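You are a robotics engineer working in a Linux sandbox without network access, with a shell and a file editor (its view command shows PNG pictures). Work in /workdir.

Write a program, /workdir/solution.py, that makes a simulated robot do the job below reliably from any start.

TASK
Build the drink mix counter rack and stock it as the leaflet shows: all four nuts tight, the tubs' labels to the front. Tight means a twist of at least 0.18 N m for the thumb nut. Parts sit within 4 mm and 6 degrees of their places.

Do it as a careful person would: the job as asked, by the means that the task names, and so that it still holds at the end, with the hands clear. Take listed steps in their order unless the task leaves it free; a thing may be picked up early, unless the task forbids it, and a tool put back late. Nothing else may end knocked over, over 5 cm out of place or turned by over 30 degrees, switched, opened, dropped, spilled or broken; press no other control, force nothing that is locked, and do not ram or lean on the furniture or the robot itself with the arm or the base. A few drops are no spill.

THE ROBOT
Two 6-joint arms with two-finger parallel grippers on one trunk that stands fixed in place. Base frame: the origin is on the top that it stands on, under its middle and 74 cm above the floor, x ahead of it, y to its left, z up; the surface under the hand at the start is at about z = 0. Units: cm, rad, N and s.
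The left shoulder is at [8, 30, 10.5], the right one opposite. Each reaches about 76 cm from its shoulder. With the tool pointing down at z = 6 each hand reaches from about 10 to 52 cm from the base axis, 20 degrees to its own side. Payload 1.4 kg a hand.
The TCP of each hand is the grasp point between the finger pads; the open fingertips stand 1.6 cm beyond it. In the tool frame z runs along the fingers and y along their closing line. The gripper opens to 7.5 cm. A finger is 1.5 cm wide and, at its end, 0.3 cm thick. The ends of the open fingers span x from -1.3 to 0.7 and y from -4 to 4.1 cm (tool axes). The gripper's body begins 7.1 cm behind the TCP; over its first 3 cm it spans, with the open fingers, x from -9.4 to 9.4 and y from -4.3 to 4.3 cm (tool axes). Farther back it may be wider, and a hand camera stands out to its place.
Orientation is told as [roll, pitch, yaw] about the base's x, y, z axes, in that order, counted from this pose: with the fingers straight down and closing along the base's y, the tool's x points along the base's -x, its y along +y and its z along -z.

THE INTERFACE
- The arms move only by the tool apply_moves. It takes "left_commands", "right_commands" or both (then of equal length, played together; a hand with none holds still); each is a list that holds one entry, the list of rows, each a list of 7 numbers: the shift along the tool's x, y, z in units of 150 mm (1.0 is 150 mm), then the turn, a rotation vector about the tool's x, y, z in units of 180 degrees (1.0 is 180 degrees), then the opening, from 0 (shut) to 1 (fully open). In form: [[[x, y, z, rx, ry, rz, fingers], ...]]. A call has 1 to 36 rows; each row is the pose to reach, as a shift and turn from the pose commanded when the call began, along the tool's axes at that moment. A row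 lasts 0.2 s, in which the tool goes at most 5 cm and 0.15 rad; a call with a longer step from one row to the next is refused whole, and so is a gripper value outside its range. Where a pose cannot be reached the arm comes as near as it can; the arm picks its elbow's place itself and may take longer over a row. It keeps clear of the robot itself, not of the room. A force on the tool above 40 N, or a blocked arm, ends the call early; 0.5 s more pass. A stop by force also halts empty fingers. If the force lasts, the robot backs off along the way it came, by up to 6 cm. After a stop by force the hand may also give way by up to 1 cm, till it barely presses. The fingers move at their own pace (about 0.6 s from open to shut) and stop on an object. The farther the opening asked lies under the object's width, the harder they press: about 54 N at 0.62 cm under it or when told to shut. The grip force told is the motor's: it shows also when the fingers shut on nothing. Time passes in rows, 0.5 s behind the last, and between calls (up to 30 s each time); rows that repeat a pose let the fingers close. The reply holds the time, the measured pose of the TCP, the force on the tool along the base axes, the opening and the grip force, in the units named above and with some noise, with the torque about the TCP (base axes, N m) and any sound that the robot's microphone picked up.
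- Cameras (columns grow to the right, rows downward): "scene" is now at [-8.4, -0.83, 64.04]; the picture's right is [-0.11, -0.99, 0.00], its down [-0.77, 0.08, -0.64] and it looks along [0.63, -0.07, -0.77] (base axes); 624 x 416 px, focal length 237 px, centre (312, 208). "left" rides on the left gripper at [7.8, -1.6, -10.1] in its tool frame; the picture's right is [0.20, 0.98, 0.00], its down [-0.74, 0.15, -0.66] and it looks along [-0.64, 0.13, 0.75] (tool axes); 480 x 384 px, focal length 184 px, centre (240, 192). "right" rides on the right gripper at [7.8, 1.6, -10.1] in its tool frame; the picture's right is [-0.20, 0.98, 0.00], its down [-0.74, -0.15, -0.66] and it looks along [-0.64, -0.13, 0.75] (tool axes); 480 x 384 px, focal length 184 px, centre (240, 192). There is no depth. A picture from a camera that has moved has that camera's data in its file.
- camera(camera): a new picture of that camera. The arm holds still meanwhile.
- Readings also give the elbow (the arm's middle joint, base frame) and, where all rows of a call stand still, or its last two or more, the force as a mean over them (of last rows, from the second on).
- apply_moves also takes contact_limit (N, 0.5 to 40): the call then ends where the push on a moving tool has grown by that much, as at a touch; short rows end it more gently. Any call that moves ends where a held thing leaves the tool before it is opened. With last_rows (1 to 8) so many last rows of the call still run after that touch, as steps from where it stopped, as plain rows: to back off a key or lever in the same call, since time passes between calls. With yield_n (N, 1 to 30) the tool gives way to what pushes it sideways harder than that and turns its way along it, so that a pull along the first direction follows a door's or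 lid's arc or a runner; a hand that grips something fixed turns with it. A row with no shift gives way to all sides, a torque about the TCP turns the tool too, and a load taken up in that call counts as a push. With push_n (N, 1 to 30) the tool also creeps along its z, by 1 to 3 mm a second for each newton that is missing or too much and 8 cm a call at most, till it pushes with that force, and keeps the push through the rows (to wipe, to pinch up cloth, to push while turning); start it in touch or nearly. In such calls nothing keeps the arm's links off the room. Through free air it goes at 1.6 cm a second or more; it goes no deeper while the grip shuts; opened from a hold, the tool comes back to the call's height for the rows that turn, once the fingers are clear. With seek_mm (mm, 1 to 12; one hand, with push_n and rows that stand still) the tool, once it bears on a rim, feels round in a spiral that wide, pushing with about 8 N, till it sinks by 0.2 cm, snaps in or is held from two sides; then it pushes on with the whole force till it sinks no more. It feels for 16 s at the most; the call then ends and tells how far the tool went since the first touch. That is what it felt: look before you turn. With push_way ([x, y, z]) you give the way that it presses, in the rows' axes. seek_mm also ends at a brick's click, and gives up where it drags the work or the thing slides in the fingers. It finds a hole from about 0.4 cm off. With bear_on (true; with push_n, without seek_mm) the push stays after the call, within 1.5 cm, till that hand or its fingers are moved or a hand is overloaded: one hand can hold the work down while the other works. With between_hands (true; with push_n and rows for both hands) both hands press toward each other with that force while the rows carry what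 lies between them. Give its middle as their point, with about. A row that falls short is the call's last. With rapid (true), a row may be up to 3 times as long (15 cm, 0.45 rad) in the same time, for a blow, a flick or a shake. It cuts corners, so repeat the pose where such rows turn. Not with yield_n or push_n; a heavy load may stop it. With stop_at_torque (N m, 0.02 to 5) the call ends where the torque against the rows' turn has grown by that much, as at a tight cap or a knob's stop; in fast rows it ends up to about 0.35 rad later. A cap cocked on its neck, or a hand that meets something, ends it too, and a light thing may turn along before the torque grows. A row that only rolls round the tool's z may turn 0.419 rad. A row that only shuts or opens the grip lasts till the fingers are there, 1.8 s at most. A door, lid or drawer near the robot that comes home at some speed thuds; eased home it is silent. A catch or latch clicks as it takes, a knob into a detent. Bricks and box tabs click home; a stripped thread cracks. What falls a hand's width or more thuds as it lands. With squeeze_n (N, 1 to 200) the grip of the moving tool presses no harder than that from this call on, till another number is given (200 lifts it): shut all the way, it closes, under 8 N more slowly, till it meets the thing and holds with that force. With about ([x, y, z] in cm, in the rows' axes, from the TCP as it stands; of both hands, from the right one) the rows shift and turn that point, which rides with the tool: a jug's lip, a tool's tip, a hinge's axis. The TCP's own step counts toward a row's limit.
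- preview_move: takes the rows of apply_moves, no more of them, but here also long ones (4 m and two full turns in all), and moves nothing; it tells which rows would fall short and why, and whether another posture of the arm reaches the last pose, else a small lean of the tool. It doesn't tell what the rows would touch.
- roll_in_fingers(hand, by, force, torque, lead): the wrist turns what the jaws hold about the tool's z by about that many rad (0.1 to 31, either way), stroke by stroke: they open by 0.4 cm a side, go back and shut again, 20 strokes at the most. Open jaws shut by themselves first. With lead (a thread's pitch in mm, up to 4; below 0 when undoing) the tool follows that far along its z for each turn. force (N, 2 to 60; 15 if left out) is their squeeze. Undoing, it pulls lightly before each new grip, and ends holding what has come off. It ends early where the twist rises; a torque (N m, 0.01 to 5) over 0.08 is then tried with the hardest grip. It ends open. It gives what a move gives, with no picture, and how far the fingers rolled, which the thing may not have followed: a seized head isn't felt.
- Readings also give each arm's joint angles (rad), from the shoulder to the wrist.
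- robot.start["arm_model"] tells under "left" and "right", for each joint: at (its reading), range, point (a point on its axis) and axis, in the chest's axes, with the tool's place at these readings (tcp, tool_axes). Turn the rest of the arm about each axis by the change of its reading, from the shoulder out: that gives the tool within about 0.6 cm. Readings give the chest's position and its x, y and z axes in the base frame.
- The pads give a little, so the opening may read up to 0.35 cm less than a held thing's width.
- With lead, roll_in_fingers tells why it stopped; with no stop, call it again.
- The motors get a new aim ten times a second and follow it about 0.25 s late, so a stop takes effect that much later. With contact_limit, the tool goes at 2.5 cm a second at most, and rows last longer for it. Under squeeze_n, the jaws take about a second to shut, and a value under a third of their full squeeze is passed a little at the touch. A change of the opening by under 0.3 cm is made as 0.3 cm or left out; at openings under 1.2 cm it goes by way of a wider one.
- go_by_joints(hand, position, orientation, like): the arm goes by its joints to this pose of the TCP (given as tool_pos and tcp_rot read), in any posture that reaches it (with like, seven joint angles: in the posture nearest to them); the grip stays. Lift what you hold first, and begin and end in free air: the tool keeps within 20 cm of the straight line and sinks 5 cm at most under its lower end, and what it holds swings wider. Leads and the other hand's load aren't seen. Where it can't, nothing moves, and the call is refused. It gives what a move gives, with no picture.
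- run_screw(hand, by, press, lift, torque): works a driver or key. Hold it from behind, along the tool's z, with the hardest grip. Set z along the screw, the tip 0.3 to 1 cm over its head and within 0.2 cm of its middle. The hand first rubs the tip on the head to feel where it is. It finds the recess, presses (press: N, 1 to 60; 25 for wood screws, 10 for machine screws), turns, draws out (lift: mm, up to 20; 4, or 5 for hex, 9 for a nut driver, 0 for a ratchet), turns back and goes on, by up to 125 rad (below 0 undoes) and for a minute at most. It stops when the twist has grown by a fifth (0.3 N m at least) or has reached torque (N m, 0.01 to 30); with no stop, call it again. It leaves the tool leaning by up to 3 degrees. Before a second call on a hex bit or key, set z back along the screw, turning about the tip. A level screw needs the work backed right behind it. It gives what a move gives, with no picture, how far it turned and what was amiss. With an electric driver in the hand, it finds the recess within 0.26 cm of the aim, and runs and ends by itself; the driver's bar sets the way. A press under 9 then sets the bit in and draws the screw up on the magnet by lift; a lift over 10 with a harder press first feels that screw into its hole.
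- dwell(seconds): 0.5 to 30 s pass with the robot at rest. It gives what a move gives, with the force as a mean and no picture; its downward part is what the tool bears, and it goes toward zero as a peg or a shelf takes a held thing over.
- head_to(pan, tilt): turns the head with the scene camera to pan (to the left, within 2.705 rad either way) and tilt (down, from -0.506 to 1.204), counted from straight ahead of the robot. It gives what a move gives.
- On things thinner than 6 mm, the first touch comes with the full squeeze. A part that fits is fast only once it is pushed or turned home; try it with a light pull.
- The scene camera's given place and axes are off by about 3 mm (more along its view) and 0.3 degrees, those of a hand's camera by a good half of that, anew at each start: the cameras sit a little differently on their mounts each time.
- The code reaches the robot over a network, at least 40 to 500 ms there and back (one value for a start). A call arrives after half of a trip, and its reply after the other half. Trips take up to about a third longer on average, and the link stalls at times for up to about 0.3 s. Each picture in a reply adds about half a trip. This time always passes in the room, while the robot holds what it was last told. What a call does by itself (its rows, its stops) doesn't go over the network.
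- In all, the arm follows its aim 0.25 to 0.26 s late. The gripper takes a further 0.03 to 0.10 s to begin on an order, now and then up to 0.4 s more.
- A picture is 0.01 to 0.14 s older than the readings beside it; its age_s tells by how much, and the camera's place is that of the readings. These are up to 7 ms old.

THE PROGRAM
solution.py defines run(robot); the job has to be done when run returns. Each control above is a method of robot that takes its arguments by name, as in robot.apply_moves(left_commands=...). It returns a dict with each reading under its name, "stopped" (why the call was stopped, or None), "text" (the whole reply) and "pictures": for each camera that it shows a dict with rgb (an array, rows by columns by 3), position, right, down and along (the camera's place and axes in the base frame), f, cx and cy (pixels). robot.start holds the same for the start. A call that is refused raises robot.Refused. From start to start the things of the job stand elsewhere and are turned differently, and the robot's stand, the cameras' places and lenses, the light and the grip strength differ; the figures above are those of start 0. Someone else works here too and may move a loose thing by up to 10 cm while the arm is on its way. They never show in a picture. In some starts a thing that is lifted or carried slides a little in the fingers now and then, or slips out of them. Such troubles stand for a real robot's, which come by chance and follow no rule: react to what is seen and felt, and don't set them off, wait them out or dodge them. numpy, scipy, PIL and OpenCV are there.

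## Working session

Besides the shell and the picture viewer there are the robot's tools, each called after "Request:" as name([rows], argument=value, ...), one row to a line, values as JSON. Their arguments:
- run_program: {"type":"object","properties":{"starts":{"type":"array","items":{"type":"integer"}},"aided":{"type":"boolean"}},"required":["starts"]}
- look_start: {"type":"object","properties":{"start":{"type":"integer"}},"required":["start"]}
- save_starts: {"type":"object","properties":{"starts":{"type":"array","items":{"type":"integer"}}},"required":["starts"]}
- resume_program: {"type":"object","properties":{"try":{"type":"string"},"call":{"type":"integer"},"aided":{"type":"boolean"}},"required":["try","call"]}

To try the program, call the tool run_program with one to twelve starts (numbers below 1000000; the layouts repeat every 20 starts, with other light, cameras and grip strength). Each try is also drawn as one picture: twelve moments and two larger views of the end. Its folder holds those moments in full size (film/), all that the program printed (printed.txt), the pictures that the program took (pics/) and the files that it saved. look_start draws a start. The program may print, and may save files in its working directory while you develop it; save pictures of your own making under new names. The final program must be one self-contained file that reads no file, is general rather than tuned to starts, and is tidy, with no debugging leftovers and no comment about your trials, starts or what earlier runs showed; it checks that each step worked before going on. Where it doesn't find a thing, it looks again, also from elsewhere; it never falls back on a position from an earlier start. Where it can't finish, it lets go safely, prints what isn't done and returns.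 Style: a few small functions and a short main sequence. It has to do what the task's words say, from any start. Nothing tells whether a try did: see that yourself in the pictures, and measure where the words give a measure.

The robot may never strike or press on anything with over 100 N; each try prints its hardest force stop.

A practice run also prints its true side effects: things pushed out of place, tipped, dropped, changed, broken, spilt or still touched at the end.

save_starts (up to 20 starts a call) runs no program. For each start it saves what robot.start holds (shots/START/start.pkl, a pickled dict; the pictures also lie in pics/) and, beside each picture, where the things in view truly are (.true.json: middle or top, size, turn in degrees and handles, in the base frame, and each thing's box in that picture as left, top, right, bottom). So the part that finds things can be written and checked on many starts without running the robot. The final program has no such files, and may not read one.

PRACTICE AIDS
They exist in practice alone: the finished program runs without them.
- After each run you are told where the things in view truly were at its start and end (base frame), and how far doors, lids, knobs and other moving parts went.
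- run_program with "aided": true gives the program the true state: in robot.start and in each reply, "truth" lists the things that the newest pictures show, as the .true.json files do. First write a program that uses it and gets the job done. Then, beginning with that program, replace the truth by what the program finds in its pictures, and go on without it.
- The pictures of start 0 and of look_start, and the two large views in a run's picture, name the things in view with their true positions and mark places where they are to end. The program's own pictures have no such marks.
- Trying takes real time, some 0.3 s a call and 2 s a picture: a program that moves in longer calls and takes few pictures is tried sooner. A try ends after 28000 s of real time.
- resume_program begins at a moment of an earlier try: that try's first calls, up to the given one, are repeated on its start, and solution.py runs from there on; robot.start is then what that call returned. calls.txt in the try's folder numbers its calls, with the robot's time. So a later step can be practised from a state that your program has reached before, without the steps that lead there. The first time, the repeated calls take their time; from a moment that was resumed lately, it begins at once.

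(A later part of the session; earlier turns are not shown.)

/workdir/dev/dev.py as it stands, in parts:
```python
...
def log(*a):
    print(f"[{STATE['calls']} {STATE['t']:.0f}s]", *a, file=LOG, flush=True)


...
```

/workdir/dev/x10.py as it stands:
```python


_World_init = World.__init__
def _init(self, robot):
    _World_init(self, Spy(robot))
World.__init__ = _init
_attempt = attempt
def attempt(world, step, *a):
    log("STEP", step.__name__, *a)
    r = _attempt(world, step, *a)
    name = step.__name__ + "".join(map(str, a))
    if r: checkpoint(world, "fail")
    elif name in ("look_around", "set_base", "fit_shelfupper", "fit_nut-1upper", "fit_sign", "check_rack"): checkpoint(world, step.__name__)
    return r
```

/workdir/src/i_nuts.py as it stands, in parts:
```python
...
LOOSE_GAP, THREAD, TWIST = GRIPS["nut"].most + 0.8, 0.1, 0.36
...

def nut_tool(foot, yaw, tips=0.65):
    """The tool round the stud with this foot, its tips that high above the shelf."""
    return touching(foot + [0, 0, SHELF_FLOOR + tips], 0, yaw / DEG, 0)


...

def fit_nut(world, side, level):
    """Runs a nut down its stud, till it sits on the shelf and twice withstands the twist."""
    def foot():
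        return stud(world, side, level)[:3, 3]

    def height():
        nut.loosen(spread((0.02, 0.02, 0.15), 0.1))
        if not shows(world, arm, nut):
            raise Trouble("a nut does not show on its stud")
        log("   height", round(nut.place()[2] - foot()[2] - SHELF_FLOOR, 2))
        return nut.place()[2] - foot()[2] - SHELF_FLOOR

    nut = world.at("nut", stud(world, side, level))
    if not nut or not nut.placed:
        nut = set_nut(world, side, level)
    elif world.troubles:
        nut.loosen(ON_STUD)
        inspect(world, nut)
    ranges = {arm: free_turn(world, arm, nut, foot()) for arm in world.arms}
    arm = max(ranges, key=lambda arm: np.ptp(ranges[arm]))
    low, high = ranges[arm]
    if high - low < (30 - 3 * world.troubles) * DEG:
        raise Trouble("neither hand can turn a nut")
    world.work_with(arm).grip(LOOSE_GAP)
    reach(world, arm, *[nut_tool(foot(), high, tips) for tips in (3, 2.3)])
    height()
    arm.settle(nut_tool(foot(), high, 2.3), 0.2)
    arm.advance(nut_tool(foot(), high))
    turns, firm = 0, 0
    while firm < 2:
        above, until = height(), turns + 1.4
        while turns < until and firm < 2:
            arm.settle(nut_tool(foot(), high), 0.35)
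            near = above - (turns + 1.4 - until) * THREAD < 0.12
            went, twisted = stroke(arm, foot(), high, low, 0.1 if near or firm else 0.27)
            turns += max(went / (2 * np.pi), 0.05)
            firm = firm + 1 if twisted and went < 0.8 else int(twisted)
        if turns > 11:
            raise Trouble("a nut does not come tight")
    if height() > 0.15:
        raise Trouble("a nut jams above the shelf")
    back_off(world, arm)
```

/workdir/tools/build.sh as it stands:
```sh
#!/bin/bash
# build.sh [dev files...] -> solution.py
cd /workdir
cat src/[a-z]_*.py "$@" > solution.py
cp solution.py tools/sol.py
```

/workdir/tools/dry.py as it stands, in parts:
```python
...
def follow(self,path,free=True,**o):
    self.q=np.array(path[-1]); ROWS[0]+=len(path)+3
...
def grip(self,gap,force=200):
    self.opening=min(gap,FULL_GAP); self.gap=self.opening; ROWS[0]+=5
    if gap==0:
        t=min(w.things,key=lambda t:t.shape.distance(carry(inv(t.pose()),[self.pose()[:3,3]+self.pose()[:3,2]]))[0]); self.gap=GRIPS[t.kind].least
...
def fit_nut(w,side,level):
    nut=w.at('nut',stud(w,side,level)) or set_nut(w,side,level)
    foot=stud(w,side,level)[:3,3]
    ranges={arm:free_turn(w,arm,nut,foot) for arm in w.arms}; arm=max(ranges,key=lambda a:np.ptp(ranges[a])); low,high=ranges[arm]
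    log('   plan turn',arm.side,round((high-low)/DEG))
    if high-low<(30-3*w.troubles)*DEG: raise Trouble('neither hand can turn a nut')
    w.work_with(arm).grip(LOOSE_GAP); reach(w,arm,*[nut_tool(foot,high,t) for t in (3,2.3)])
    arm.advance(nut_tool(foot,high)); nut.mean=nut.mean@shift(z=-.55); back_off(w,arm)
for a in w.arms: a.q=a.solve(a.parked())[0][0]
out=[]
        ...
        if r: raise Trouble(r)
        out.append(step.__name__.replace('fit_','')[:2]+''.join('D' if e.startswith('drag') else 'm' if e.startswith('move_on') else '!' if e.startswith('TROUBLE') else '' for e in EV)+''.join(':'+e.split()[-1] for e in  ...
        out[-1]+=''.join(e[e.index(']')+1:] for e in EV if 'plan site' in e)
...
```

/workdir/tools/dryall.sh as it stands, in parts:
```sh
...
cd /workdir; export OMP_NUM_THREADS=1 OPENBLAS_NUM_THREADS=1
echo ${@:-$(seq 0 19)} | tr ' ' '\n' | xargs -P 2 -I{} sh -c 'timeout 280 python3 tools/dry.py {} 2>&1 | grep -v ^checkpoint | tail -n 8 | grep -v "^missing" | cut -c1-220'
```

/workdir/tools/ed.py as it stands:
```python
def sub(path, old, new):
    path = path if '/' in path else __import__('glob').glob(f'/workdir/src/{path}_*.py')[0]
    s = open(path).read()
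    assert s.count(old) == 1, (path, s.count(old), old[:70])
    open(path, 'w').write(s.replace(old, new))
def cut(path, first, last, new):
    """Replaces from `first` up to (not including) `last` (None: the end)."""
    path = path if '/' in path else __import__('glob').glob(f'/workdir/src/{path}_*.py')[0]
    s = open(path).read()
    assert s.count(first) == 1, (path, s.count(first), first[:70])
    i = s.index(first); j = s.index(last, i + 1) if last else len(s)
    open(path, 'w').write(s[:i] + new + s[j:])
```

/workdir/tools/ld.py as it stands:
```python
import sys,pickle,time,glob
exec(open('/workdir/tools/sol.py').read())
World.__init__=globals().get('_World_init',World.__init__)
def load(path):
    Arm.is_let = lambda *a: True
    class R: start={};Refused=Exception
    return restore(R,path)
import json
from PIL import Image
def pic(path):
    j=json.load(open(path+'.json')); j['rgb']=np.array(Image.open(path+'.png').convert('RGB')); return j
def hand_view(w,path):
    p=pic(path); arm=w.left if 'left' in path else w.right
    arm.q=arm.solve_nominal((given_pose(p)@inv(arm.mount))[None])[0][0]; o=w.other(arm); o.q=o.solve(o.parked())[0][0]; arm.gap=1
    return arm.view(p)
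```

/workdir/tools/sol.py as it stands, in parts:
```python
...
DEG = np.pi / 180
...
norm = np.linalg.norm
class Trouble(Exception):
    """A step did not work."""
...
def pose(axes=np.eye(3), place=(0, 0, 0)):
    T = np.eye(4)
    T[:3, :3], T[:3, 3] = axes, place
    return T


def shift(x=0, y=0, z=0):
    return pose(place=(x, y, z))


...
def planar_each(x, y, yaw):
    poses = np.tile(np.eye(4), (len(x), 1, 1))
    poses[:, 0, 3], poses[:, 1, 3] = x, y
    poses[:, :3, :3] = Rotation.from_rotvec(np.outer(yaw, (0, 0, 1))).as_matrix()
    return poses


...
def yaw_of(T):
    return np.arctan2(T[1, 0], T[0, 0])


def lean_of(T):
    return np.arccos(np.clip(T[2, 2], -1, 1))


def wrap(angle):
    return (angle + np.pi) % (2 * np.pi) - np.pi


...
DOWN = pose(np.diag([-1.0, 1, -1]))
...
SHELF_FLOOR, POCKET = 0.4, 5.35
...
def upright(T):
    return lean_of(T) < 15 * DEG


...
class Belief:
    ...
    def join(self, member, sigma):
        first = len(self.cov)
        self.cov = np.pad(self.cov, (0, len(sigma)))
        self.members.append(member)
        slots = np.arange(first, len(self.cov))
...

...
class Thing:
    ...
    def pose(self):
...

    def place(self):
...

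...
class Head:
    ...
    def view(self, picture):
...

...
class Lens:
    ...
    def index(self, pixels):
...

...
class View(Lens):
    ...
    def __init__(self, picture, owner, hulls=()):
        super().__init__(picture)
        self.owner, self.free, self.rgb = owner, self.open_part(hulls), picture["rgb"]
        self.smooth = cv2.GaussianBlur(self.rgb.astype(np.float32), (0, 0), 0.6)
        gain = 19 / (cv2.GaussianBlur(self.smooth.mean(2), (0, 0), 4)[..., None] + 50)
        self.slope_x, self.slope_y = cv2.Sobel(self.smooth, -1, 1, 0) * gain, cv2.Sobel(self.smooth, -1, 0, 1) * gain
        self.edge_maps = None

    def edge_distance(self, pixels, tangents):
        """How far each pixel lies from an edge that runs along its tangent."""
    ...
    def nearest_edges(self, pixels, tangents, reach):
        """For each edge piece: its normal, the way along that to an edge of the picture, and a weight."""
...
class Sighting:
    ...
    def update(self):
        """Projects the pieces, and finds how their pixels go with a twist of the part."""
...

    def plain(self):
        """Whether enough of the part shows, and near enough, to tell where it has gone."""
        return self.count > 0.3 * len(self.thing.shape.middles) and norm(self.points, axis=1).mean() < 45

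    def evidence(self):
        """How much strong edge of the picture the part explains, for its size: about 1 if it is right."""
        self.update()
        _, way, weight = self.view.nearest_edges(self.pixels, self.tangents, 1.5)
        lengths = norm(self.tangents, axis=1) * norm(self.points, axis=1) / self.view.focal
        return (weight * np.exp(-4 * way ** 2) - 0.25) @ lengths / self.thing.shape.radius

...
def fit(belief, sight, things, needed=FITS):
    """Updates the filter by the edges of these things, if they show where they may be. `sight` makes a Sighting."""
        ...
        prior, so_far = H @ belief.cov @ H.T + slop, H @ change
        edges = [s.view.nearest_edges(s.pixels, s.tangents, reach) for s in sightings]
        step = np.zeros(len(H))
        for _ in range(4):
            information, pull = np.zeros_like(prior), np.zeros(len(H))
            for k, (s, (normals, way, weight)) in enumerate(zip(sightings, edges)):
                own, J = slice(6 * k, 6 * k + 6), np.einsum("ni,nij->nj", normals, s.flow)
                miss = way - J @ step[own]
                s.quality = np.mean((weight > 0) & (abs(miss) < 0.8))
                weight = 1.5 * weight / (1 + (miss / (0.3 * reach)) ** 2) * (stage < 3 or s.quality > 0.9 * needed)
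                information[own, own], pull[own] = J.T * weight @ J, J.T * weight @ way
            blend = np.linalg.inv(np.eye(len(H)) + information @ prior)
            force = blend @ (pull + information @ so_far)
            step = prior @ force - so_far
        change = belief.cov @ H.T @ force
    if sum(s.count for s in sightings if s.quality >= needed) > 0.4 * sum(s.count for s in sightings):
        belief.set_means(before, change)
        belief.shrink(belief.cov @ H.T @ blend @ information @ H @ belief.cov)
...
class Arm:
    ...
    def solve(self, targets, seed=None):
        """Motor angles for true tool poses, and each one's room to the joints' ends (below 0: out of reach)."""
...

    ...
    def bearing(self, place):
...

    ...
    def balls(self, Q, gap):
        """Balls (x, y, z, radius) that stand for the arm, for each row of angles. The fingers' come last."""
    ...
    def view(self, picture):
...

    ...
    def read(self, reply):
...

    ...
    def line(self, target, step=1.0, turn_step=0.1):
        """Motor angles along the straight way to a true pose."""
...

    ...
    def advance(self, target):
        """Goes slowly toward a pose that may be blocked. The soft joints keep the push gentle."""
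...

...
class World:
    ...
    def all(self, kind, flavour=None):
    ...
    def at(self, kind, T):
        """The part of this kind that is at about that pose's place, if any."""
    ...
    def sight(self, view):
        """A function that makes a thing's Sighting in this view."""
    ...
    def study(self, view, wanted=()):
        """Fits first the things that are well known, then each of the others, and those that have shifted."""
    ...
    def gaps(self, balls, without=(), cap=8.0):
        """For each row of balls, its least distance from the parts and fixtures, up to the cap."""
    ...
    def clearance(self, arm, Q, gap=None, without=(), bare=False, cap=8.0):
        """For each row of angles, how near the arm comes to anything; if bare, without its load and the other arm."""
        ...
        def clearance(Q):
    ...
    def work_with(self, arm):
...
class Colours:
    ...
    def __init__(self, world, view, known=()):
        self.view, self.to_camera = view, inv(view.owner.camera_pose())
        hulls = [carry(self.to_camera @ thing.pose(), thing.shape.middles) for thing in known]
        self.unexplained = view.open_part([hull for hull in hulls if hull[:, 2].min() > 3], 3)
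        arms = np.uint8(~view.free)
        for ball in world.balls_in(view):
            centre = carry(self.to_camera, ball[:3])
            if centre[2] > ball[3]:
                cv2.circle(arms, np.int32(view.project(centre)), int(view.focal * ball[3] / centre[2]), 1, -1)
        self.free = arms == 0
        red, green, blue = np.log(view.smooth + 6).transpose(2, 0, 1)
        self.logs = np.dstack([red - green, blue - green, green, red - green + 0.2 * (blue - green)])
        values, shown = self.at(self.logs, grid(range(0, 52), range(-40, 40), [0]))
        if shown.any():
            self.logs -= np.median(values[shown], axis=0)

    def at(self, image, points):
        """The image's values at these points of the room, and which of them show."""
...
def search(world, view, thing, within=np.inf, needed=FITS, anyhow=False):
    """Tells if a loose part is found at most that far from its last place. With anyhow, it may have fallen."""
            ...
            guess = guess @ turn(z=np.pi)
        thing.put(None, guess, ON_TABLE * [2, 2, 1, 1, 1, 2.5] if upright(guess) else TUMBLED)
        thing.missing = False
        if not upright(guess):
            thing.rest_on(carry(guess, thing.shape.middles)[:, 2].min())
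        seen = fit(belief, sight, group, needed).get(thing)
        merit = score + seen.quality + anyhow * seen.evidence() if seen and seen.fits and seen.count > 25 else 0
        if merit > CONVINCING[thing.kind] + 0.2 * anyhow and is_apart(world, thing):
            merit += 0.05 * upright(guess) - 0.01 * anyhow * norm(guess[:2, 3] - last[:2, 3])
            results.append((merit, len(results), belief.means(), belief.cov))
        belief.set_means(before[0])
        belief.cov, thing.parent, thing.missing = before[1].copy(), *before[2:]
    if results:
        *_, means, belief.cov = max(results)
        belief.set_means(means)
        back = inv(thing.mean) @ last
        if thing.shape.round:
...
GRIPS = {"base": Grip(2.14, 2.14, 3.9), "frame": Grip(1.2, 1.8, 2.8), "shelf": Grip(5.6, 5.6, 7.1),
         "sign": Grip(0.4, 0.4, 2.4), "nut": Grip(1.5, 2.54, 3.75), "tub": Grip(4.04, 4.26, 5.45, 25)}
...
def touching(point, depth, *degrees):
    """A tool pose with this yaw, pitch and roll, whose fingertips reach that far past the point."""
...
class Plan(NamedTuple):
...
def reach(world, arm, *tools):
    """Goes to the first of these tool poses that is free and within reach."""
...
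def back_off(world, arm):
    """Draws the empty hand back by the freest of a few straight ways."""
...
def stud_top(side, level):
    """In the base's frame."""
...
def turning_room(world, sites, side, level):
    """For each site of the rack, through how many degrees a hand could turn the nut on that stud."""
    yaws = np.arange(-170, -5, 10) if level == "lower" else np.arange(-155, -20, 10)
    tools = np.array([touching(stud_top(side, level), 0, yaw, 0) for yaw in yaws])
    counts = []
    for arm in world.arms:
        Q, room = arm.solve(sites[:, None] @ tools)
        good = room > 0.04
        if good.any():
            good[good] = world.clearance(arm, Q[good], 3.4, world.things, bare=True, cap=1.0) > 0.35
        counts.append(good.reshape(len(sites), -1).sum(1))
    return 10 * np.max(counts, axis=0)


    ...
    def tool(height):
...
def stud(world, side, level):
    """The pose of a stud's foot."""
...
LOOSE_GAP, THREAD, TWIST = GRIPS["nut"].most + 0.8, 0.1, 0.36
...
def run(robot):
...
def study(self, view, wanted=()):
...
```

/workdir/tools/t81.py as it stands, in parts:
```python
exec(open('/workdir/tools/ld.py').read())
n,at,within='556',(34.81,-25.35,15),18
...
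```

View /workdir/view/a.png

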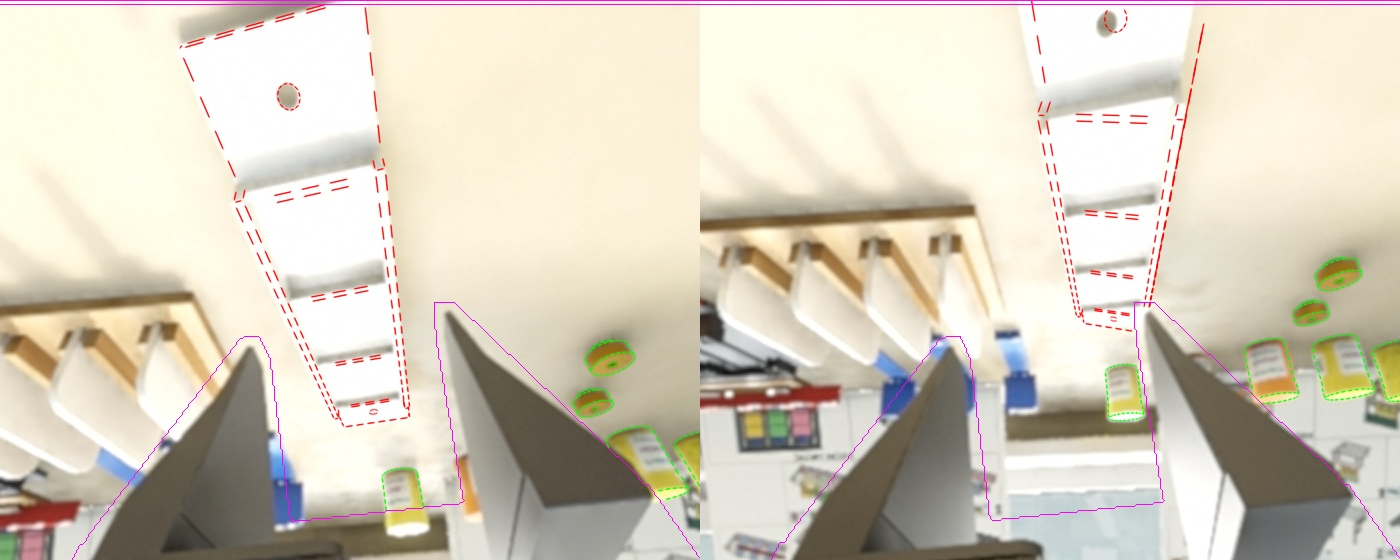

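```bash
cd /workdir; ls runs/048_start212/pics | grep png | sed -n '86,94p' | tr '\n' ' '; cat > /tmp/t5.py <<'E'
exec(open('/workdir/tools/ld.py').read())
w=load('runs/048_start212/state_set_base.pkl')
files=sorted(glob.glob('runs/048_start212/pics/*.png'))
f=[x for x in files if '_right' in x and int(x.split('/')[-1][:3])>=int(sys.argv[1])][0]; print(f)
v=hand_view(w,f[:-4]); w.right.gap=7.1; v=w.right.view(pic(f[:-4]))
sh=min(w.all('shelf'),key=lambda t:t.place()[1])
seen=w.study(v,[sh]); s=seen[sh]; s.update(); print(s.count,s.quality)
n,way,wt=v.nearest_edges(s.pixels,s.tangents,1.5)
for k in range(0,s.count,7):
    print(s.middles[k].round(1),[v.rgb[v.index(s.pixels[k]+d*n[k])].tolist() for d in (-2,2)],round(way[k],1),round(wt[k],2))
E
python3 /tmp/t5.py 88
```

```text
274_right.png 280_left.png 281_right.png 283_left.png 284_right.png 288_left.png 289_right.png 291_left.png 292_right.png runs/048_start212/pics/088_right.pngTraceback (most recent call last):
  File "/tmp/t5.py", line 7, in <module>
    seen=w.study(v,[sh]); s=seen[sh]; s.update(); print(s.count,s.quality)
                            ~~~~^^^^
KeyError: <soldev.Thing object at 0x7fab21a2dba0>
```

```bash
cd /workdir; ls runs/048_start212/pics | grep png | awk -F_ '$1>=300' | tr '\n' ' ' | cut -c1-600; echo; ls runs/048_start212/pics | grep -c png;  grep -c "  o[0-9]" runs/048_start212/dev.txt; sed -n '262,266p' runs/048_start212/calls.txt | cut -c1-120
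```

```text
304_right.png 307_right.png 309_right.png 311_right.png 313_right.png 315_right.png 318_right.png 321_scene.png 324_left.png 327_left.png 331_left.png 336_right.png 342_left.png 349_right.png 354_left.png 359_left.png 360_left.png 362_left.png 366_left.png 368_left.png 373_left.png 375_left.png 377_left.png 

119
114
262 515.6 s apply_moves
263 521.3 s apply_moves
264 521.4 s camera
265 525.7 s apply_moves
266 525.8 s camera
```

```bash
cd /workdir; ls runs/048_start212/pics/*.png | sed -n '93,95p'; python3 /tmp/t5.py 292 | cut -c1-110
```

```text
runs/048_start212/pics/291_left.png
runs/048_start212/pics/292_right.png
runs/048_start212/pics/295_left.png
runs/048_start212/pics/292_right.pngTraceback (most recent call last):
  File "/tmp/t5.py", line 7, in <module>
    seen=w.study(v,[sh]); s=seen[sh]; s.update(); print(s.count,s.quality)
                            ~~~~^^^^
KeyError: <soldev.Thing object at 0x7f361e885ba0>
```

```bash
cd /workdir; python3 - <<'E'
import json,glob,numpy as np
for f in sorted(glob.glob('runs/048_start212/pics/*right.json')):
    j=json.load(open(f)); p=np.array(j['position'])
    if p[1]<-33 and int(f.split('/')[-1][:3])>200: print(f.split('/')[-1],p.round(),end='; ')
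E
```

```text
304_right.json [ 11. -39.  15.]; 307_right.json [ 25. -41.  27.]; 309_right.json [ 18. -44.  26.]; 311_right.json [  8. -43.  16.]; 315_right.json [ 22. -33.  25.]; 318_right.json [ 22. -34.  26.]; 
```

```bash
cd /workdir; python3 /tmp/t5.py 304 | cut -c1-90
```

```text
runs/048_start212/pics/304_right.png
151 0.39072847682119205
[-12.   -2.8   0.4] [[255, 255, 255], [255, 255, 243]] 0.0 0.0
[-11.    2.8   0.4] [[242, 225, 191], [255, 255, 250]] 0.2 0.49
[-12.5  -0.5   0. ] [[133, 127, 104], [244, 240, 231]] 0.9 0.79
[12.5 -2.3  0.4] [[255, 255, 255], [254, 254, 235]] 0.0 0.0
[12.5  2.8  0.2] [[254, 247, 226], [255, 255, 254]] 0.0 0.0
[-2.  -2.8  1.8] [[255, 255, 252], [255, 255, 248]] -0.0 0.0
[ 5.  -2.8  1.8] [[255, 255, 249], [255, 255, 249]] -0.0 0.0
[-5.  -2.4  1.8] [[253, 249, 236], [255, 255, 252]] 0.7 0.36
[ 2.  -2.4  1.8] [[228, 226, 217], [255, 255, 254]] -0.8 0.5
[-8.5 -2.6  1.8] [[204, 197, 175], [255, 255, 251]] -0.3 0.56
[-6.   2.4  1.8] [[255, 254, 252], [255, 255, 255]] -0.0 0.0
[1.  2.4 1.8] [[255, 253, 241], [246, 244, 239]] -0.0 0.0
[8.  2.4 1.8] [[254, 249, 233], [255, 255, 255]] -0.0 0.0
[-2.   2.8  1.8] [[206, 192, 158], [255, 255, 252]] 0.5 0.66
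[5.  2.8 1.8] [[219, 205, 170], [255, 255, 250]] 0.7 0.61
[-8.5  2.8  1.3] [[222, 205, 163], [206, 194, 163]] 0.0 0.0
[-7.8  1.1  1.2] [[255, 255, 255], [255, 255, 255]] -0.0 0.0
[ 2.6 -1.1  1.2] [[157, 151, 135], [255, 255, 254]] -0.4 0.73
[7.8 0.  1.2] [[172, 167, 152], [255, 255, 255]] 0.5 0.71
[-10.5   0.3   0.4] [[186, 178, 161], [255, 255, 255]] -1.7 0.76
[-10.7  -0.4   0.4] [[151, 140, 114], [255, 255, 254]] 0.9 0.76
[10.3  0.   0.4] [[240, 238, 234], [255, 255, 255]] -0.2 0.25
```

```bash
cd /workdir; python3 - <<'E'
exec(open('tools/ed.py').read())
sub('b','''        self.edge_maps = None

''','''        self.washed_out = cv2.erode(self.smooth.mean(2), np.ones((3, 3))) > 238
        self.edge_maps = None

''')
sub('b','''                s.quality = np.mean((weight > 0) & (abs(miss) < 0.8))
''','''                s.rate((weight > 0) & (abs(miss) < 0.8))
''')
sub('b','''    def plain(self):''','''    def rate(self, hits):
        """The quality is the share of the pieces that lie on an edge. Where the picture is washed out, none can."""
        telling = hits | ~self.view.washed_out[self.view.index(self.pixels)]
        self.quality = hits.sum() / max(telling.sum(), 0.55 * self.count)

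    def plain(self):''')
sub('e','''            self.logs -= np.median(values[shown], axis=0)
''','''            self.logs -= np.median(values[shown], axis=0)
        self.logs[..., 2] += 0.2 * (view.smooth.min(2) > 250)
''')
sub('e','''            merit += 0.05 * upright(guess) - 0.01''','''            merit += (0.05 if thing.shape.round else 0.25) * upright(guess)
            merit -= 0.01''')
E
tools/build.sh dev/dev.py dev/x10.py; cat > /tmp/t6.py <<'E'
exec(open('/workdir/tools/ld.py').read())
for n in (304,307,309,311,315,318):
  for mode in ('study','search','anyhow','moved'):
    w=load('runs/048_start212/state_set_base.pkl')
    f=f'runs/048_start212/pics/{n}_right'
    v=hand_view(w,f); w.right.gap=7.1; v=w.right.view(pic(f))
    sh=min(w.all('shelf'),key=lambda t:t.place()[1]); T=sh.pose()
    for t in w.all('shelf'):
        if t is not sh: t.missing=True
    if mode=='study': s=w.study(v,[sh])[sh]; print(n,s.count,round(s.quality,2),s.fits,end=' | ')
    elif mode=='moved':
        w.study(v); r=[]
        for d in ((1.5,0),(2.6,0),(5.3,0),(0,1),(0,5.2)):
            sh.mean=T@shift(*d); s=fit(w.belief,w.sight(v),[sh],2)[sh]; r.append(round(s.quality,2))
        print(*r)
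    else:
        sh.missing=True; w.study(v); ok=search(w,v,sh,13,anyhow=mode=='anyhow'); print(ok,(sh.place()-T[:3,3]).round(1),round(lean_of(sh.pose())/DEG),end=' | ')
E
python3 /tmp/t6.py; grep "plan site\|drag base" runs/048_start213/dev.txt | cut -c1-120; awk '/STEP fit_nut 1 upper/{f=1} f' runs/048_start213/dev.txt | grep -v "  o[0-9]\|recover\|inspect\|search\|->" | cut -c1-130 | head -24;  grep "height" runs/048_start213/dev.txt | tail -12 | awk '{printf $NF" "}'; grep stroke runs/048_start213/dev.txt | tail -3
```

```text
304 151 0.77 True | True [ 0.  -0.1  0. ] 0 | False [-0. -0.  0.] 0 | 0.35 0.33 0.33 0.26 0.22
307 111 0.64 True | True [ 0.1 -0.1  0. ] 0 | True [-0.1 -0.2  0.7] 2 | 0.47 0.36 0.29 0.14 0.29
309 142 0.81 True | True [-1.1 -0.3  0. ] 0 | True [-0.4  0.2  0.6] 17 | 0.59 0.59 0.43 0.11 0.28
311 125 0.7 True | True [-0.3 -0.1  0. ] 0 | False [ 0. -0.  0.] 0 | 0.34 0.37 0.39 0.14 0.18
315 196 0.58 True | False [-0. -0.  0.] 0 | True [ 0.  -0.3  0.2] 8 | 0.34 0.29 0.24 0.2 0.16
318 190 0.54 False | True [ 0.  -0.2  0. ] 0 | False [-0. -0.  0.] 0 | 0.1 0.12 0.14 0.15 0.27
[42 128s]    plan site [ 23.   6. -90.] 50 24.0 3.8 0 True
[100 243s] drag base@[22.83  3.71 -0.02]
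[137 302s] drag base@[23.4   6.02  0.02]
[541 1012s] STEP fit_nut 1 upper
[541 1012s] set_nut 1 upper
[541 1012s]    plan 1.66 ('left', 20)
[541 1012s] close_in left nut@[25.98 33.92 -0.01]
[548 1026s] TROUBLE fit_nut the nut has been moved 
[548 1026s] set_nut 1 upper
[548 1026s]    plan 1.68 ('left', 20)
[548 1026s] close_in left nut@[25.96 33.96 -0.  ]
[552 1034s] find_again nut@[25.96 33.96 -0.  ]
[552 1034s] stands_in_slot nut@[25.96 33.96 -0.  ]
[558 1044s] TROUBLE fit_nut the nut was not at its place 
[558 1044s] set_nut 1 upper
[559 1044s]    plan 1.72 ('right', 20)
[561 1054s] close_in right nut@[ 42.02 -22.04  -0.02]
[572 1072s] carry_over right nut@[ 41.67 -22.08   2.3 ] 0
[574 1078s] enter right nut@[26.82 -4.45 15.42]
[579 1082s]    hover [-0.02 -0.09  0.41] [ 0.09 -0.02  0.41  0.06 -0.25  0.28]
[581 1084s]    down  [ 0.06  0.1  -0.65] [-0.1   0.06 -0.65  0.26 -0.08 -0.31]
[581 1084s] let_go right nut@[26.7  -4.24 12.3 ] base@[23.27  6.22  0.02]
[584 1087s]    end   [-0.03  0.03  0.   -0.07 -0.49 -0.59] True 180
[584 1087s] TROUBLE fit_nut neither hand can turn a nut 
[586 1092s] TROUBLE fit_nut neither hand can turn a nut 
[588 1095s] TROUBLE fit_nut neither hand can turn a nut 
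[590 1098s] TROUBLE fit_nut neither hand can turn a nut 
0.13 -0.01 -0.05 0.64 0.61 0.5 0.41 0.36 0.28 0.17 0.09 0.03 [1062 1677s]    stroke 9 None 2.41 0.1 [-0.18, 0.02, 0.34]
[1064 1679s]    stroke 5 stopped in row 3 (right hand): the torque grew by the amount 2.46 0.17 [0.29, -0.13, -0.04]
[1066 1682s]    stroke 2 stopped in row 3 (right hand): the torque grew by the amount 2.48 0.1 [0.15, -0.07, -0.1]
```

```bash
cd /workdir; python3 - <<'E'
exec(open('tools/ed.py').read())
sub('b','''        return (weight * np.exp(-4 * way ** 2) - 0.25) @ lengths / self.thing.shape.radius''',
'''        expected = 0.25 * ~self.view.washed_out[self.view.index(self.pixels)]
        return (weight * np.exp(-4 * way ** 2) - expected) @ lengths / self.thing.shape.radius''')
E
tools/build.sh dev/dev.py dev/x10.py; python3 /tmp/t6.py; cat > /tmp/t7.py <<'E'
exec(open('/workdir/tools/ld.py').read())
w=load('runs/048_start213/state_fail.pkl'); w0=load('runs/048_start213/state_look_around.pkl')
foot=stud(w,1,'upper')[:3,3]; nut=w.at('nut',stud(w,1,'upper')); print(foot)
print([turning_room(x,planar_each(*np.array([[23,6,-np.pi/2],[23.3,6,-np.pi/2],[23.6,6.2,-np.pi/2],[24,6.2,-np.pi/2]]).T),1,'upper') for x in (w0,w)])
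for arm in w.arms:
  yaws=arm.bearing(foot)+np.arange(-120,121,5)*DEG
  for pitch in (0,8,-8,15):
    s=''
    for yaw in yaws:
        c='.'
        for tips in (0.65,2.2):
            Q,room=arm.solve([touching(foot+[0,0,SHELF_FLOOR+tips],0,yaw/DEG,pitch)])
            if room[0]<=0.02: c='r'
            elif c=='.' and w.clearance(arm,Q,LOOSE_GAP,[nut],bare=True)[0]<=0.25: c='c'
            elif c=='.' and w.gaps(arm.balls(Q,LOOSE_GAP)[:,3:],[t for t in w.things if t.kind!='frame'])[0]<=0.9: c='f'
        s+=c
    print(arm.side,round(yaws[0]/DEG),pitch,s)
E
python3 /tmp/t7.py
```

```text
304 151 0.77 True | True [ 0.  -0.1  0. ] 0 | True [ 0.  -0.1  0. ] 0 | 0.35 0.33 0.33 0.26 0.22
307 111 0.64 True | True [ 0.1 -0.1  0. ] 0 | True [ 0.1 -0.2  0.5] 3 | 0.47 0.36 0.29 0.14 0.29
309 142 0.81 True | True [-1.1 -0.3  0. ] 0 | True [-0.4  0.2  0.6] 17 | 0.59 0.59 0.43 0.11 0.28
311 125 0.7 True | True [-0.3 -0.1  0. ] 0 | True [ 0.  -0.1  0. ] 0 | 0.34 0.37 0.39 0.14 0.18
315 196 0.58 True | False [-0. -0.  0.] 0 | True [ 0.  -0.3  0.2] 8 | 0.34 0.29 0.24 0.2 0.16
318 190 0.54 False | True [ 0.  -0.2  0. ] 0 | True [ 0.  -0.2  0. ] 10 | 0.1 0.12 0.14 0.15 0.27
[26.65 -4.34 11.25]
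[array([60, 50, 50, 50]), array([50, 40, 40, 40])]
left -179 0 rrrrrrrrrrrrrrrrrrrrrrrrrrrrrrrrrrrrrrrrrrrrrrrrr
left -179 8 rrrrrrrrrrrrrrrrrrrrrrrrrrrrrrrrrrrrrrrrrrrrrrrrr
left -179 -8 ...rrrrrrrrrrrrrrrrrrrrrrrrrrrrrrrrrrrrrrrrrrrccc
left -179 15 rrrrrrrrrrrrcccccfffffccccccccccccccffrrrrrrrrrrr
right -69 0 ccrrrrrrrrrrrrrrrrrrrrrrrrrrrrrrrrrrrrrrrrrrr...r
right -69 8 rrrrrrrrccccccffcccccccccccccccffffcffffrrrrrrrrr
right -69 -8 cccccrrrrrrrrrrrrrrrrrrrrrrrrrrrrrrrrrrrrrr......
right -69 15 rrrrrrrcccccccffcccccccccccccfffffccccccrrrrrrrrr
```

```bash
cd /workdir; python3 - <<'E'
exec(open('tools/ed.py').read())
cut('i','''def nut_tool(''','''def fit_nut(''','''def nut_tool(foot, pitch, yaw, tips=0.65):
    """The tool round the stud with this foot, its tips that high above the shelf."""
    return touching(foot + [0, 0, SHELF_FLOOR + tips], 0, yaw / DEG, pitch / DEG)


def free_turn(world, arm, nut, foot, pitch):
    """The widest range of yaws in which the hand can work the nut on the stud with this foot."""
    yaws = arm.bearing(foot) + np.arange(-120, 121, 5) * DEG
    good, daring = np.ones(len(yaws), bool), min(0.5, 0.1 * world.troubles)
    all_but_frames = [t for t in world.things if t.kind != "frame"]
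    for tips in (0.65, 2.2):
        Q, room = arm.solve([nut_tool(foot, pitch, yaw, tips) for yaw in yaws])
        good &= (room > 0.02) & (world.clearance(arm, Q, LOOSE_GAP, [nut], bare=True) > 0.25 - daring)
        good &= world.gaps(arm.balls(Q, LOOSE_GAP)[:, 3:], all_but_frames) > 0.9 - daring
    runs = np.flatnonzero(np.diff(np.r_[0, good, 0])).reshape(-1, 2)
    first, last = max(runs, key=lambda run: run[1] - run[0], default=(0, 1))
    return yaws[first], yaws[last - 1]


PITCHES = np.array([0, -6, -12, 6]) * DEG


def plan_strokes(world, nut, foot):
    """The arm, the hand's pitch, and the low and high yaw for working the nut. The hand is upright if it can be."""
    plans = []
    for pitch in PITCHES:
        plans += [(arm, pitch, *free_turn(world, arm, nut, foot, pitch)) for arm in world.arms]
        arm, pitch, low, high = max(plans, key=lambda plan: plan[3] - plan[2])
        if high - low > 38 * DEG:
            break
    log("   plan turn", arm.side, round(pitch / DEG), round((high - low) / DEG))
    if high - low < (28 - 3 * world.troubles) * DEG:
        raise Trouble("neither hand can turn a nut")
    return arm, pitch, low, high


def stroke(arm, tool, high, low, pace):
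    """Grips the nut and turns it from the high yaw to the low one, pressing lightly, then opens and goes back.
    Returns how far it turned, and whether the twist ended it."""
    arm.opening = 0
    stopped = arm.follow([arm.q, *arm.line(tool(low, 0.45), 1, pace)], False, rapid=pace > 0.14, stop_at_torque=TWIST)
    gap, yaw = arm.gap, yaw_of(arm.pose() @ DOWN)
    miss = norm((arm.pose() - tool(yaw))[:2, 3])
    log("   stroke", round(wrap(high - yaw) / DEG), stopped and stopped[:60], gap, round(miss, 2), arm.reply[arm.side + "_torque"])
    if abs(gap - GRIPS["nut"].most) > 0.4 or miss > 0.9:
        raise Trouble("the fingers lost a nut while turning it")
    arm.opening = LOOSE_GAP
    arm.follow([arm.q, *arm.line(tool(high), 1, 0.27)], rapid=True)
    return wrap(high - yaw), "torque" in (stopped or "")


''')
sub('i','''    def height():
''','''    def tool(yaw, tips=0.65):
        return nut_tool(foot(), pitch, yaw, tips)

    def height():
''')
cut('i','''    ranges = {arm''','''    world.work_with(arm).grip(''','''    arm, pitch, low, high = plan_strokes(world, nut, foot())
''')
s=open('src/i_nuts.py').read().replace("nut_tool(foot(), high","tool(high").replace("stroke(arm, foot(), high","stroke(arm, tool, high"); open('src/i_nuts.py','w').write(s)
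sub('g','''touching(stud_top(side, level), 0, yaw, 0)''','''touching(stud_top(side, level), -0.9 * (level == "upper"), yaw, 0)''')
s=open('tools/dry.py').read()
i=s.index("    ranges={arm"); j=s.index("for a in w.arms: a.q=a.solve")
s=s[:i]+'''    arm,pitch,low,high=plan_strokes(w,nut,foot)
    w.work_with(arm).grip(LOOSE_GAP); reach(w,arm,*[nut_tool(foot,pitch,high,t) for t in (3,2.3)])
    arm.advance(nut_tool(foot,pitch,high)); nut.mean=nut.mean@shift(z=-.55); back_off(w,arm)
'''+s[j:]
s=s.replace("':'+e.split()[-1]","':'+'/'.join(e.split()[-2:])")
open('tools/dry.py','w').write(s)
E
tools/build.sh dev/dev.py dev/x10.py; cat > /tmp/t7.py <<'E'
exec(open('/workdir/tools/ld.py').read())
w=load('runs/048_start213/state_fail.pkl')
for side in (1,-1):
    foot=stud(w,side,'upper')[:3,3]; nut=w.at('nut',stud(w,side,'upper')); a,p,l,h=plan_strokes(w,nut,foot); print(a.side,p/DEG,l/DEG,h/DEG)
E
python3 /tmp/t7.py; for s in 200 201 216; do grep -B36 "nut does not go in" runs/048_start$s/dev.txt | grep "hover\|down" | cut -c1-90 | tail -4; grep -A12 "nut does not go in" runs/048_start$s/dev.txt | grep -v "  o[0-9]" | cut -c1-100 | head -8; done
```

```text
[693 1522s]    hover [ 0.05 -0.01  0.4 ] [ 0.05 -0.01  0.4  -0.06 -0.1   0.3 ]
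[695 1524s]    down  [-0.04  0.12 -0.43] [-0.04  0.12 -0.43 -0.44 -0.39 -0.06]
[701 1531s]    hover [0.02 0.04 0.23] [ 0.02  0.04  0.23  0.13 -0.19 -0.06]
[703 1533s]    down  [-0.04  0.04 -0.44] [-0.04  0.04 -0.44 -0.66 -0.54  0.18]
[704 1535s] TROUBLE fit_nut the nut does not go in 
[704 1535s] recover
[705 1537s] put_away nut@[22.32 13.88 16.13]
[705 1537s] move_on_table nut@[22.32 13.88 16.13] left
[706 1537s] carry_over left nut@[22.34 13.9  16.16]
[711 1551s] let_go left nut@[26.08 23.81 -0.08]
[714 1554s] set_nut -1 upper
[714 1554s]    plan 1.54 ('left', 10)
[694 1471s]    hover [0.05 0.06 0.39] [ 0.07 -0.03  0.39 -0.43 -0.05  0.31]
[696 1473s]    down  [-0.12 -0.11 -0.32] [-0.14  0.09 -0.32 -0.5   0.47 -0.17]
[702 1480s]    hover [-0.05  0.07  0.32] [ 0.06  0.07  0.32 -0.1  -0.35 -0.22]
[704 1482s]    down  [-0.25 -0.1  -0.31] [-0.16  0.22 -0.31  0.55  0.4  -0.05]
[705 1484s] TROUBLE fit_nut the nut does not go in 
[705 1484s] recover
[706 1486s] put_away nut@[21.88 11.9  15.84]
[706 1486s] move_on_table nut@[21.88 11.9  15.84] left
[707 1486s] carry_over left nut@[21.87 11.88 15.82]
[712 1502s] let_go left nut@[26.04 30.82 -0.05]
[715 1506s] set_nut -1 upper
[715 1506s]    plan 1.38 ('left', 0)
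[447 951s]    hover [ 0.01 -0.    0.42] [-0.01  0.    0.42 -0.27  0.02 -0.  ]
[449 952s]    down  [ 0.15  0.   -0.54] [-0.15 -0.04 -0.54 -0.24 -0.28 -0.11]
[455 959s]    hover [-0.2   0.14  0.36] [ 0.22 -0.08  0.36  0.13 -0.26 -0.19]
[457 961s]    down  [ 0.14  0.03 -0.54] [-0.13 -0.07 -0.54 -0.22  0.14  0.64]
[458 962s] TROUBLE fit_nut the nut does not go in 
[458 962s] recover
[459 964s] put_away nut@[16.52 13.39  9.23]
[459 964s] move_on_table nut@[16.52 13.39  9.23] left
[460 964s] carry_over left nut@[16.57 13.34  9.15]
[464 975s] let_go left nut@[26.01 36.35 -0.19]
[467 978s] set_nut -1 lower
[467 978s]    plan 0.77 ('left', 0)Traceback (most recent call last):
  File "/tmp/t7.py", line 4, in <module>
    foot=stud(w,side,'upper')[:3,3]; nut=w.at('nut',stud(w,side,'upper')); a,p,l,h=plan_strokes(w,nut,foot); print(a.side,p/DEG,l/DEG,h/DEG)
                                                                                   ~~~~~~~~~~~~^^^^^^^^^^^^
  File "<string>", line 2487, in plan_strokes
Trouble: neither hand can turn a nut
```

```bash
cd /workdir && ls && wc -l src/* && cat /tmp/t7.py && cat src/i_nuts*
```

```text
dev
o001.jpg
o002.jpg
o003.jpg
o004.jpg
o005.jpg
o006.jpg
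o007.jpg
o008.jpg
o009.jpg
o010.jpg
o011.jpg
o012.jpg
o013.jpg
o014.jpg
o015.jpg
o016.jpg
o017.jpg
o018.jpg
o019.jpg
o020.jpg
o021.jpg
o041.jpg
o185.jpg
pics
runs
shots
solution.py
src
start0
tools
view
   259 src/a_shapes.py
   381 src/b_belief.py
   371 src/c_arm.py
   275 src/d_world.py
   255 src/e_find.py
   469 src/f_handle.py
   238 src/g_steps.py
   185 src/h_build.py
   113 src/i_nuts.py
    60 src/j_tubs.py
   128 src/k_main.py
  2734 total
exec(open('/workdir/tools/ld.py').read())
w=load('runs/048_start213/state_fail.pkl')
for side in (1,-1):
    foot=stud(w,side,'upper')[:3,3]; nut=w.at('nut',stud(w,side,'upper')); a,p,l,h=plan_strokes(w,nut,foot); print(a.side,p/DEG,l/DEG,h/DEG)


# ---------------------------------------------------------------- the nuts

ON_STUD = spread((0.05, 0.05, 0.2), (1, 1, 0.1))
LOOSE_GAP, THREAD, TWIST = GRIPS["nut"].most + 0.8, 0.1, 0.36


def set_nut(world, side, level):
    """Puts a nut over the stud, and returns it."""
    def way(height, yaw):
        return shift(*stud(world, side, level)[:3, 3]) @ planar(0, 0, yaw, STUD + height)

    _, nut, arm, _, goal = pick(world, world.loose("nut"), [(way(-0.8, yaw * DEG), 0) for yaw in ALL_ROUND])
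    way = functools.partial(way, yaw=yaw_of(goal))
    carry_over(world, arm, nut, lambda: way(0), 0)
    enter(world, arm, nut, way, (0, 0, 0), 0.9, 0.55)
    leave(world, arm, nut, way(-0.75), ON_STUD)
    return nut


def nut_tool(foot, pitch, yaw, tips=0.65):
    """The tool round the stud with this foot, its tips that high above the shelf."""
    return touching(foot + [0, 0, SHELF_FLOOR + tips], 0, yaw / DEG, pitch / DEG)


def free_turn(world, arm, nut, foot, pitch):
    """The widest range of yaws in which the hand can work the nut on the stud with this foot."""
    yaws = arm.bearing(foot) + np.arange(-120, 121, 5) * DEG
    good, daring = np.ones(len(yaws), bool), min(0.5, 0.1 * world.troubles)
    all_but_frames = [t for t in world.things if t.kind != "frame"]
    for tips in (0.65, 2.2):
        Q, room = arm.solve([nut_tool(foot, pitch, yaw, tips) for yaw in yaws])
        good &= (room > 0.02) & (world.clearance(arm, Q, LOOSE_GAP, [nut], bare=True) > 0.25 - daring)
        good &= world.gaps(arm.balls(Q, LOOSE_GAP)[:, 3:], all_but_frames) > 0.9 - daring
    runs = np.flatnonzero(np.diff(np.r_[0, good, 0])).reshape(-1, 2)
    first, last = max(runs, key=lambda run: run[1] - run[0], default=(0, 1))
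    return yaws[first], yaws[last - 1]


PITCHES = np.array([0, -6, -12, 6]) * DEG


def plan_strokes(world, nut, foot):
    """The arm, the hand's pitch, and the low and high yaw for working the nut. The hand is upright if it can be."""
    plans = []
    for pitch in PITCHES:
        plans += [(arm, pitch, *free_turn(world, arm, nut, foot, pitch)) for arm in world.arms]
        arm, pitch, low, high = max(plans, key=lambda plan: plan[3] - plan[2])
        if high - low > 38 * DEG:
            break
    log("   plan turn", arm.side, round(pitch / DEG), round((high - low) / DEG))
    if high - low < (28 - 3 * world.troubles) * DEG:
        raise Trouble("neither hand can turn a nut")
    return arm, pitch, low, high


def stroke(arm, tool, high, low, pace):
    """Grips the nut and turns it from the high yaw to the low one, pressing lightly, then opens and goes back.
    Returns how far it turned, and whether the twist ended it."""
    arm.opening = 0
    stopped = arm.follow([arm.q, *arm.line(tool(low, 0.45), 1, pace)], False, rapid=pace > 0.14, stop_at_torque=TWIST)
    gap, yaw = arm.gap, yaw_of(arm.pose() @ DOWN)
    miss = norm((arm.pose() - tool(yaw))[:2, 3])
    log("   stroke", round(wrap(high - yaw) / DEG), stopped and stopped[:60], gap, round(miss, 2), arm.reply[arm.side + "_torque"])
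    if abs(gap - GRIPS["nut"].most) > 0.4 or miss > 0.9:
        raise Trouble("the fingers lost a nut while turning it")
    arm.opening = LOOSE_GAP
    arm.follow([arm.q, *arm.line(tool(high), 1, 0.27)], rapid=True)
    return wrap(high - yaw), "torque" in (stopped or "")


def fit_nut(world, side, level):
    """Runs a nut down its stud, till it sits on the shelf and twice withstands the twist."""
    def foot():
        return stud(world, side, level)[:3, 3]

    def tool(yaw, tips=0.65):
        return nut_tool(foot(), pitch, yaw, tips)

    def height():
        nut.loosen(spread((0.02, 0.02, 0.15), 0.1))
        if not shows(world, arm, nut):
            raise Trouble("a nut does not show on its stud")
        log("   height", round(nut.place()[2] - foot()[2] - SHELF_FLOOR, 2))
        return nut.place()[2] - foot()[2] - SHELF_FLOOR

    nut = world.at("nut", stud(world, side, level))
    if not nut or not nut.placed:
        nut = set_nut(world, side, level)
    elif world.troubles:
        nut.loosen(ON_STUD)
        inspect(world, nut)
    arm, pitch, low, high = plan_strokes(world, nut, foot())
    world.work_with(arm).grip(LOOSE_GAP)
    reach(world, arm, *[tool(high, tips) for tips in (3, 2.3)])
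    height()
    arm.settle(tool(high, 2.3), 0.2)
    arm.advance(tool(high))
    turns, firm = 0, 0
    while firm < 2:
        above, until = height(), turns + 1.4
        while turns < until and firm < 2:
            arm.settle(tool(high), 0.35)
            near = above - (turns + 1.4 - until) * THREAD < 0.12
            went, twisted = stroke(arm, tool, high, low, 0.1 if near or firm else 0.27)
            turns += max(went / (2 * np.pi), 0.05)
            firm = firm + 1 if twisted and went < 0.8 else int(twisted)
        if turns > 11:
            raise Trouble("a nut does not come tight")
    if height() > 0.15:
        raise Trouble("a nut jams above the shelf")
    back_off(world, arm)
```

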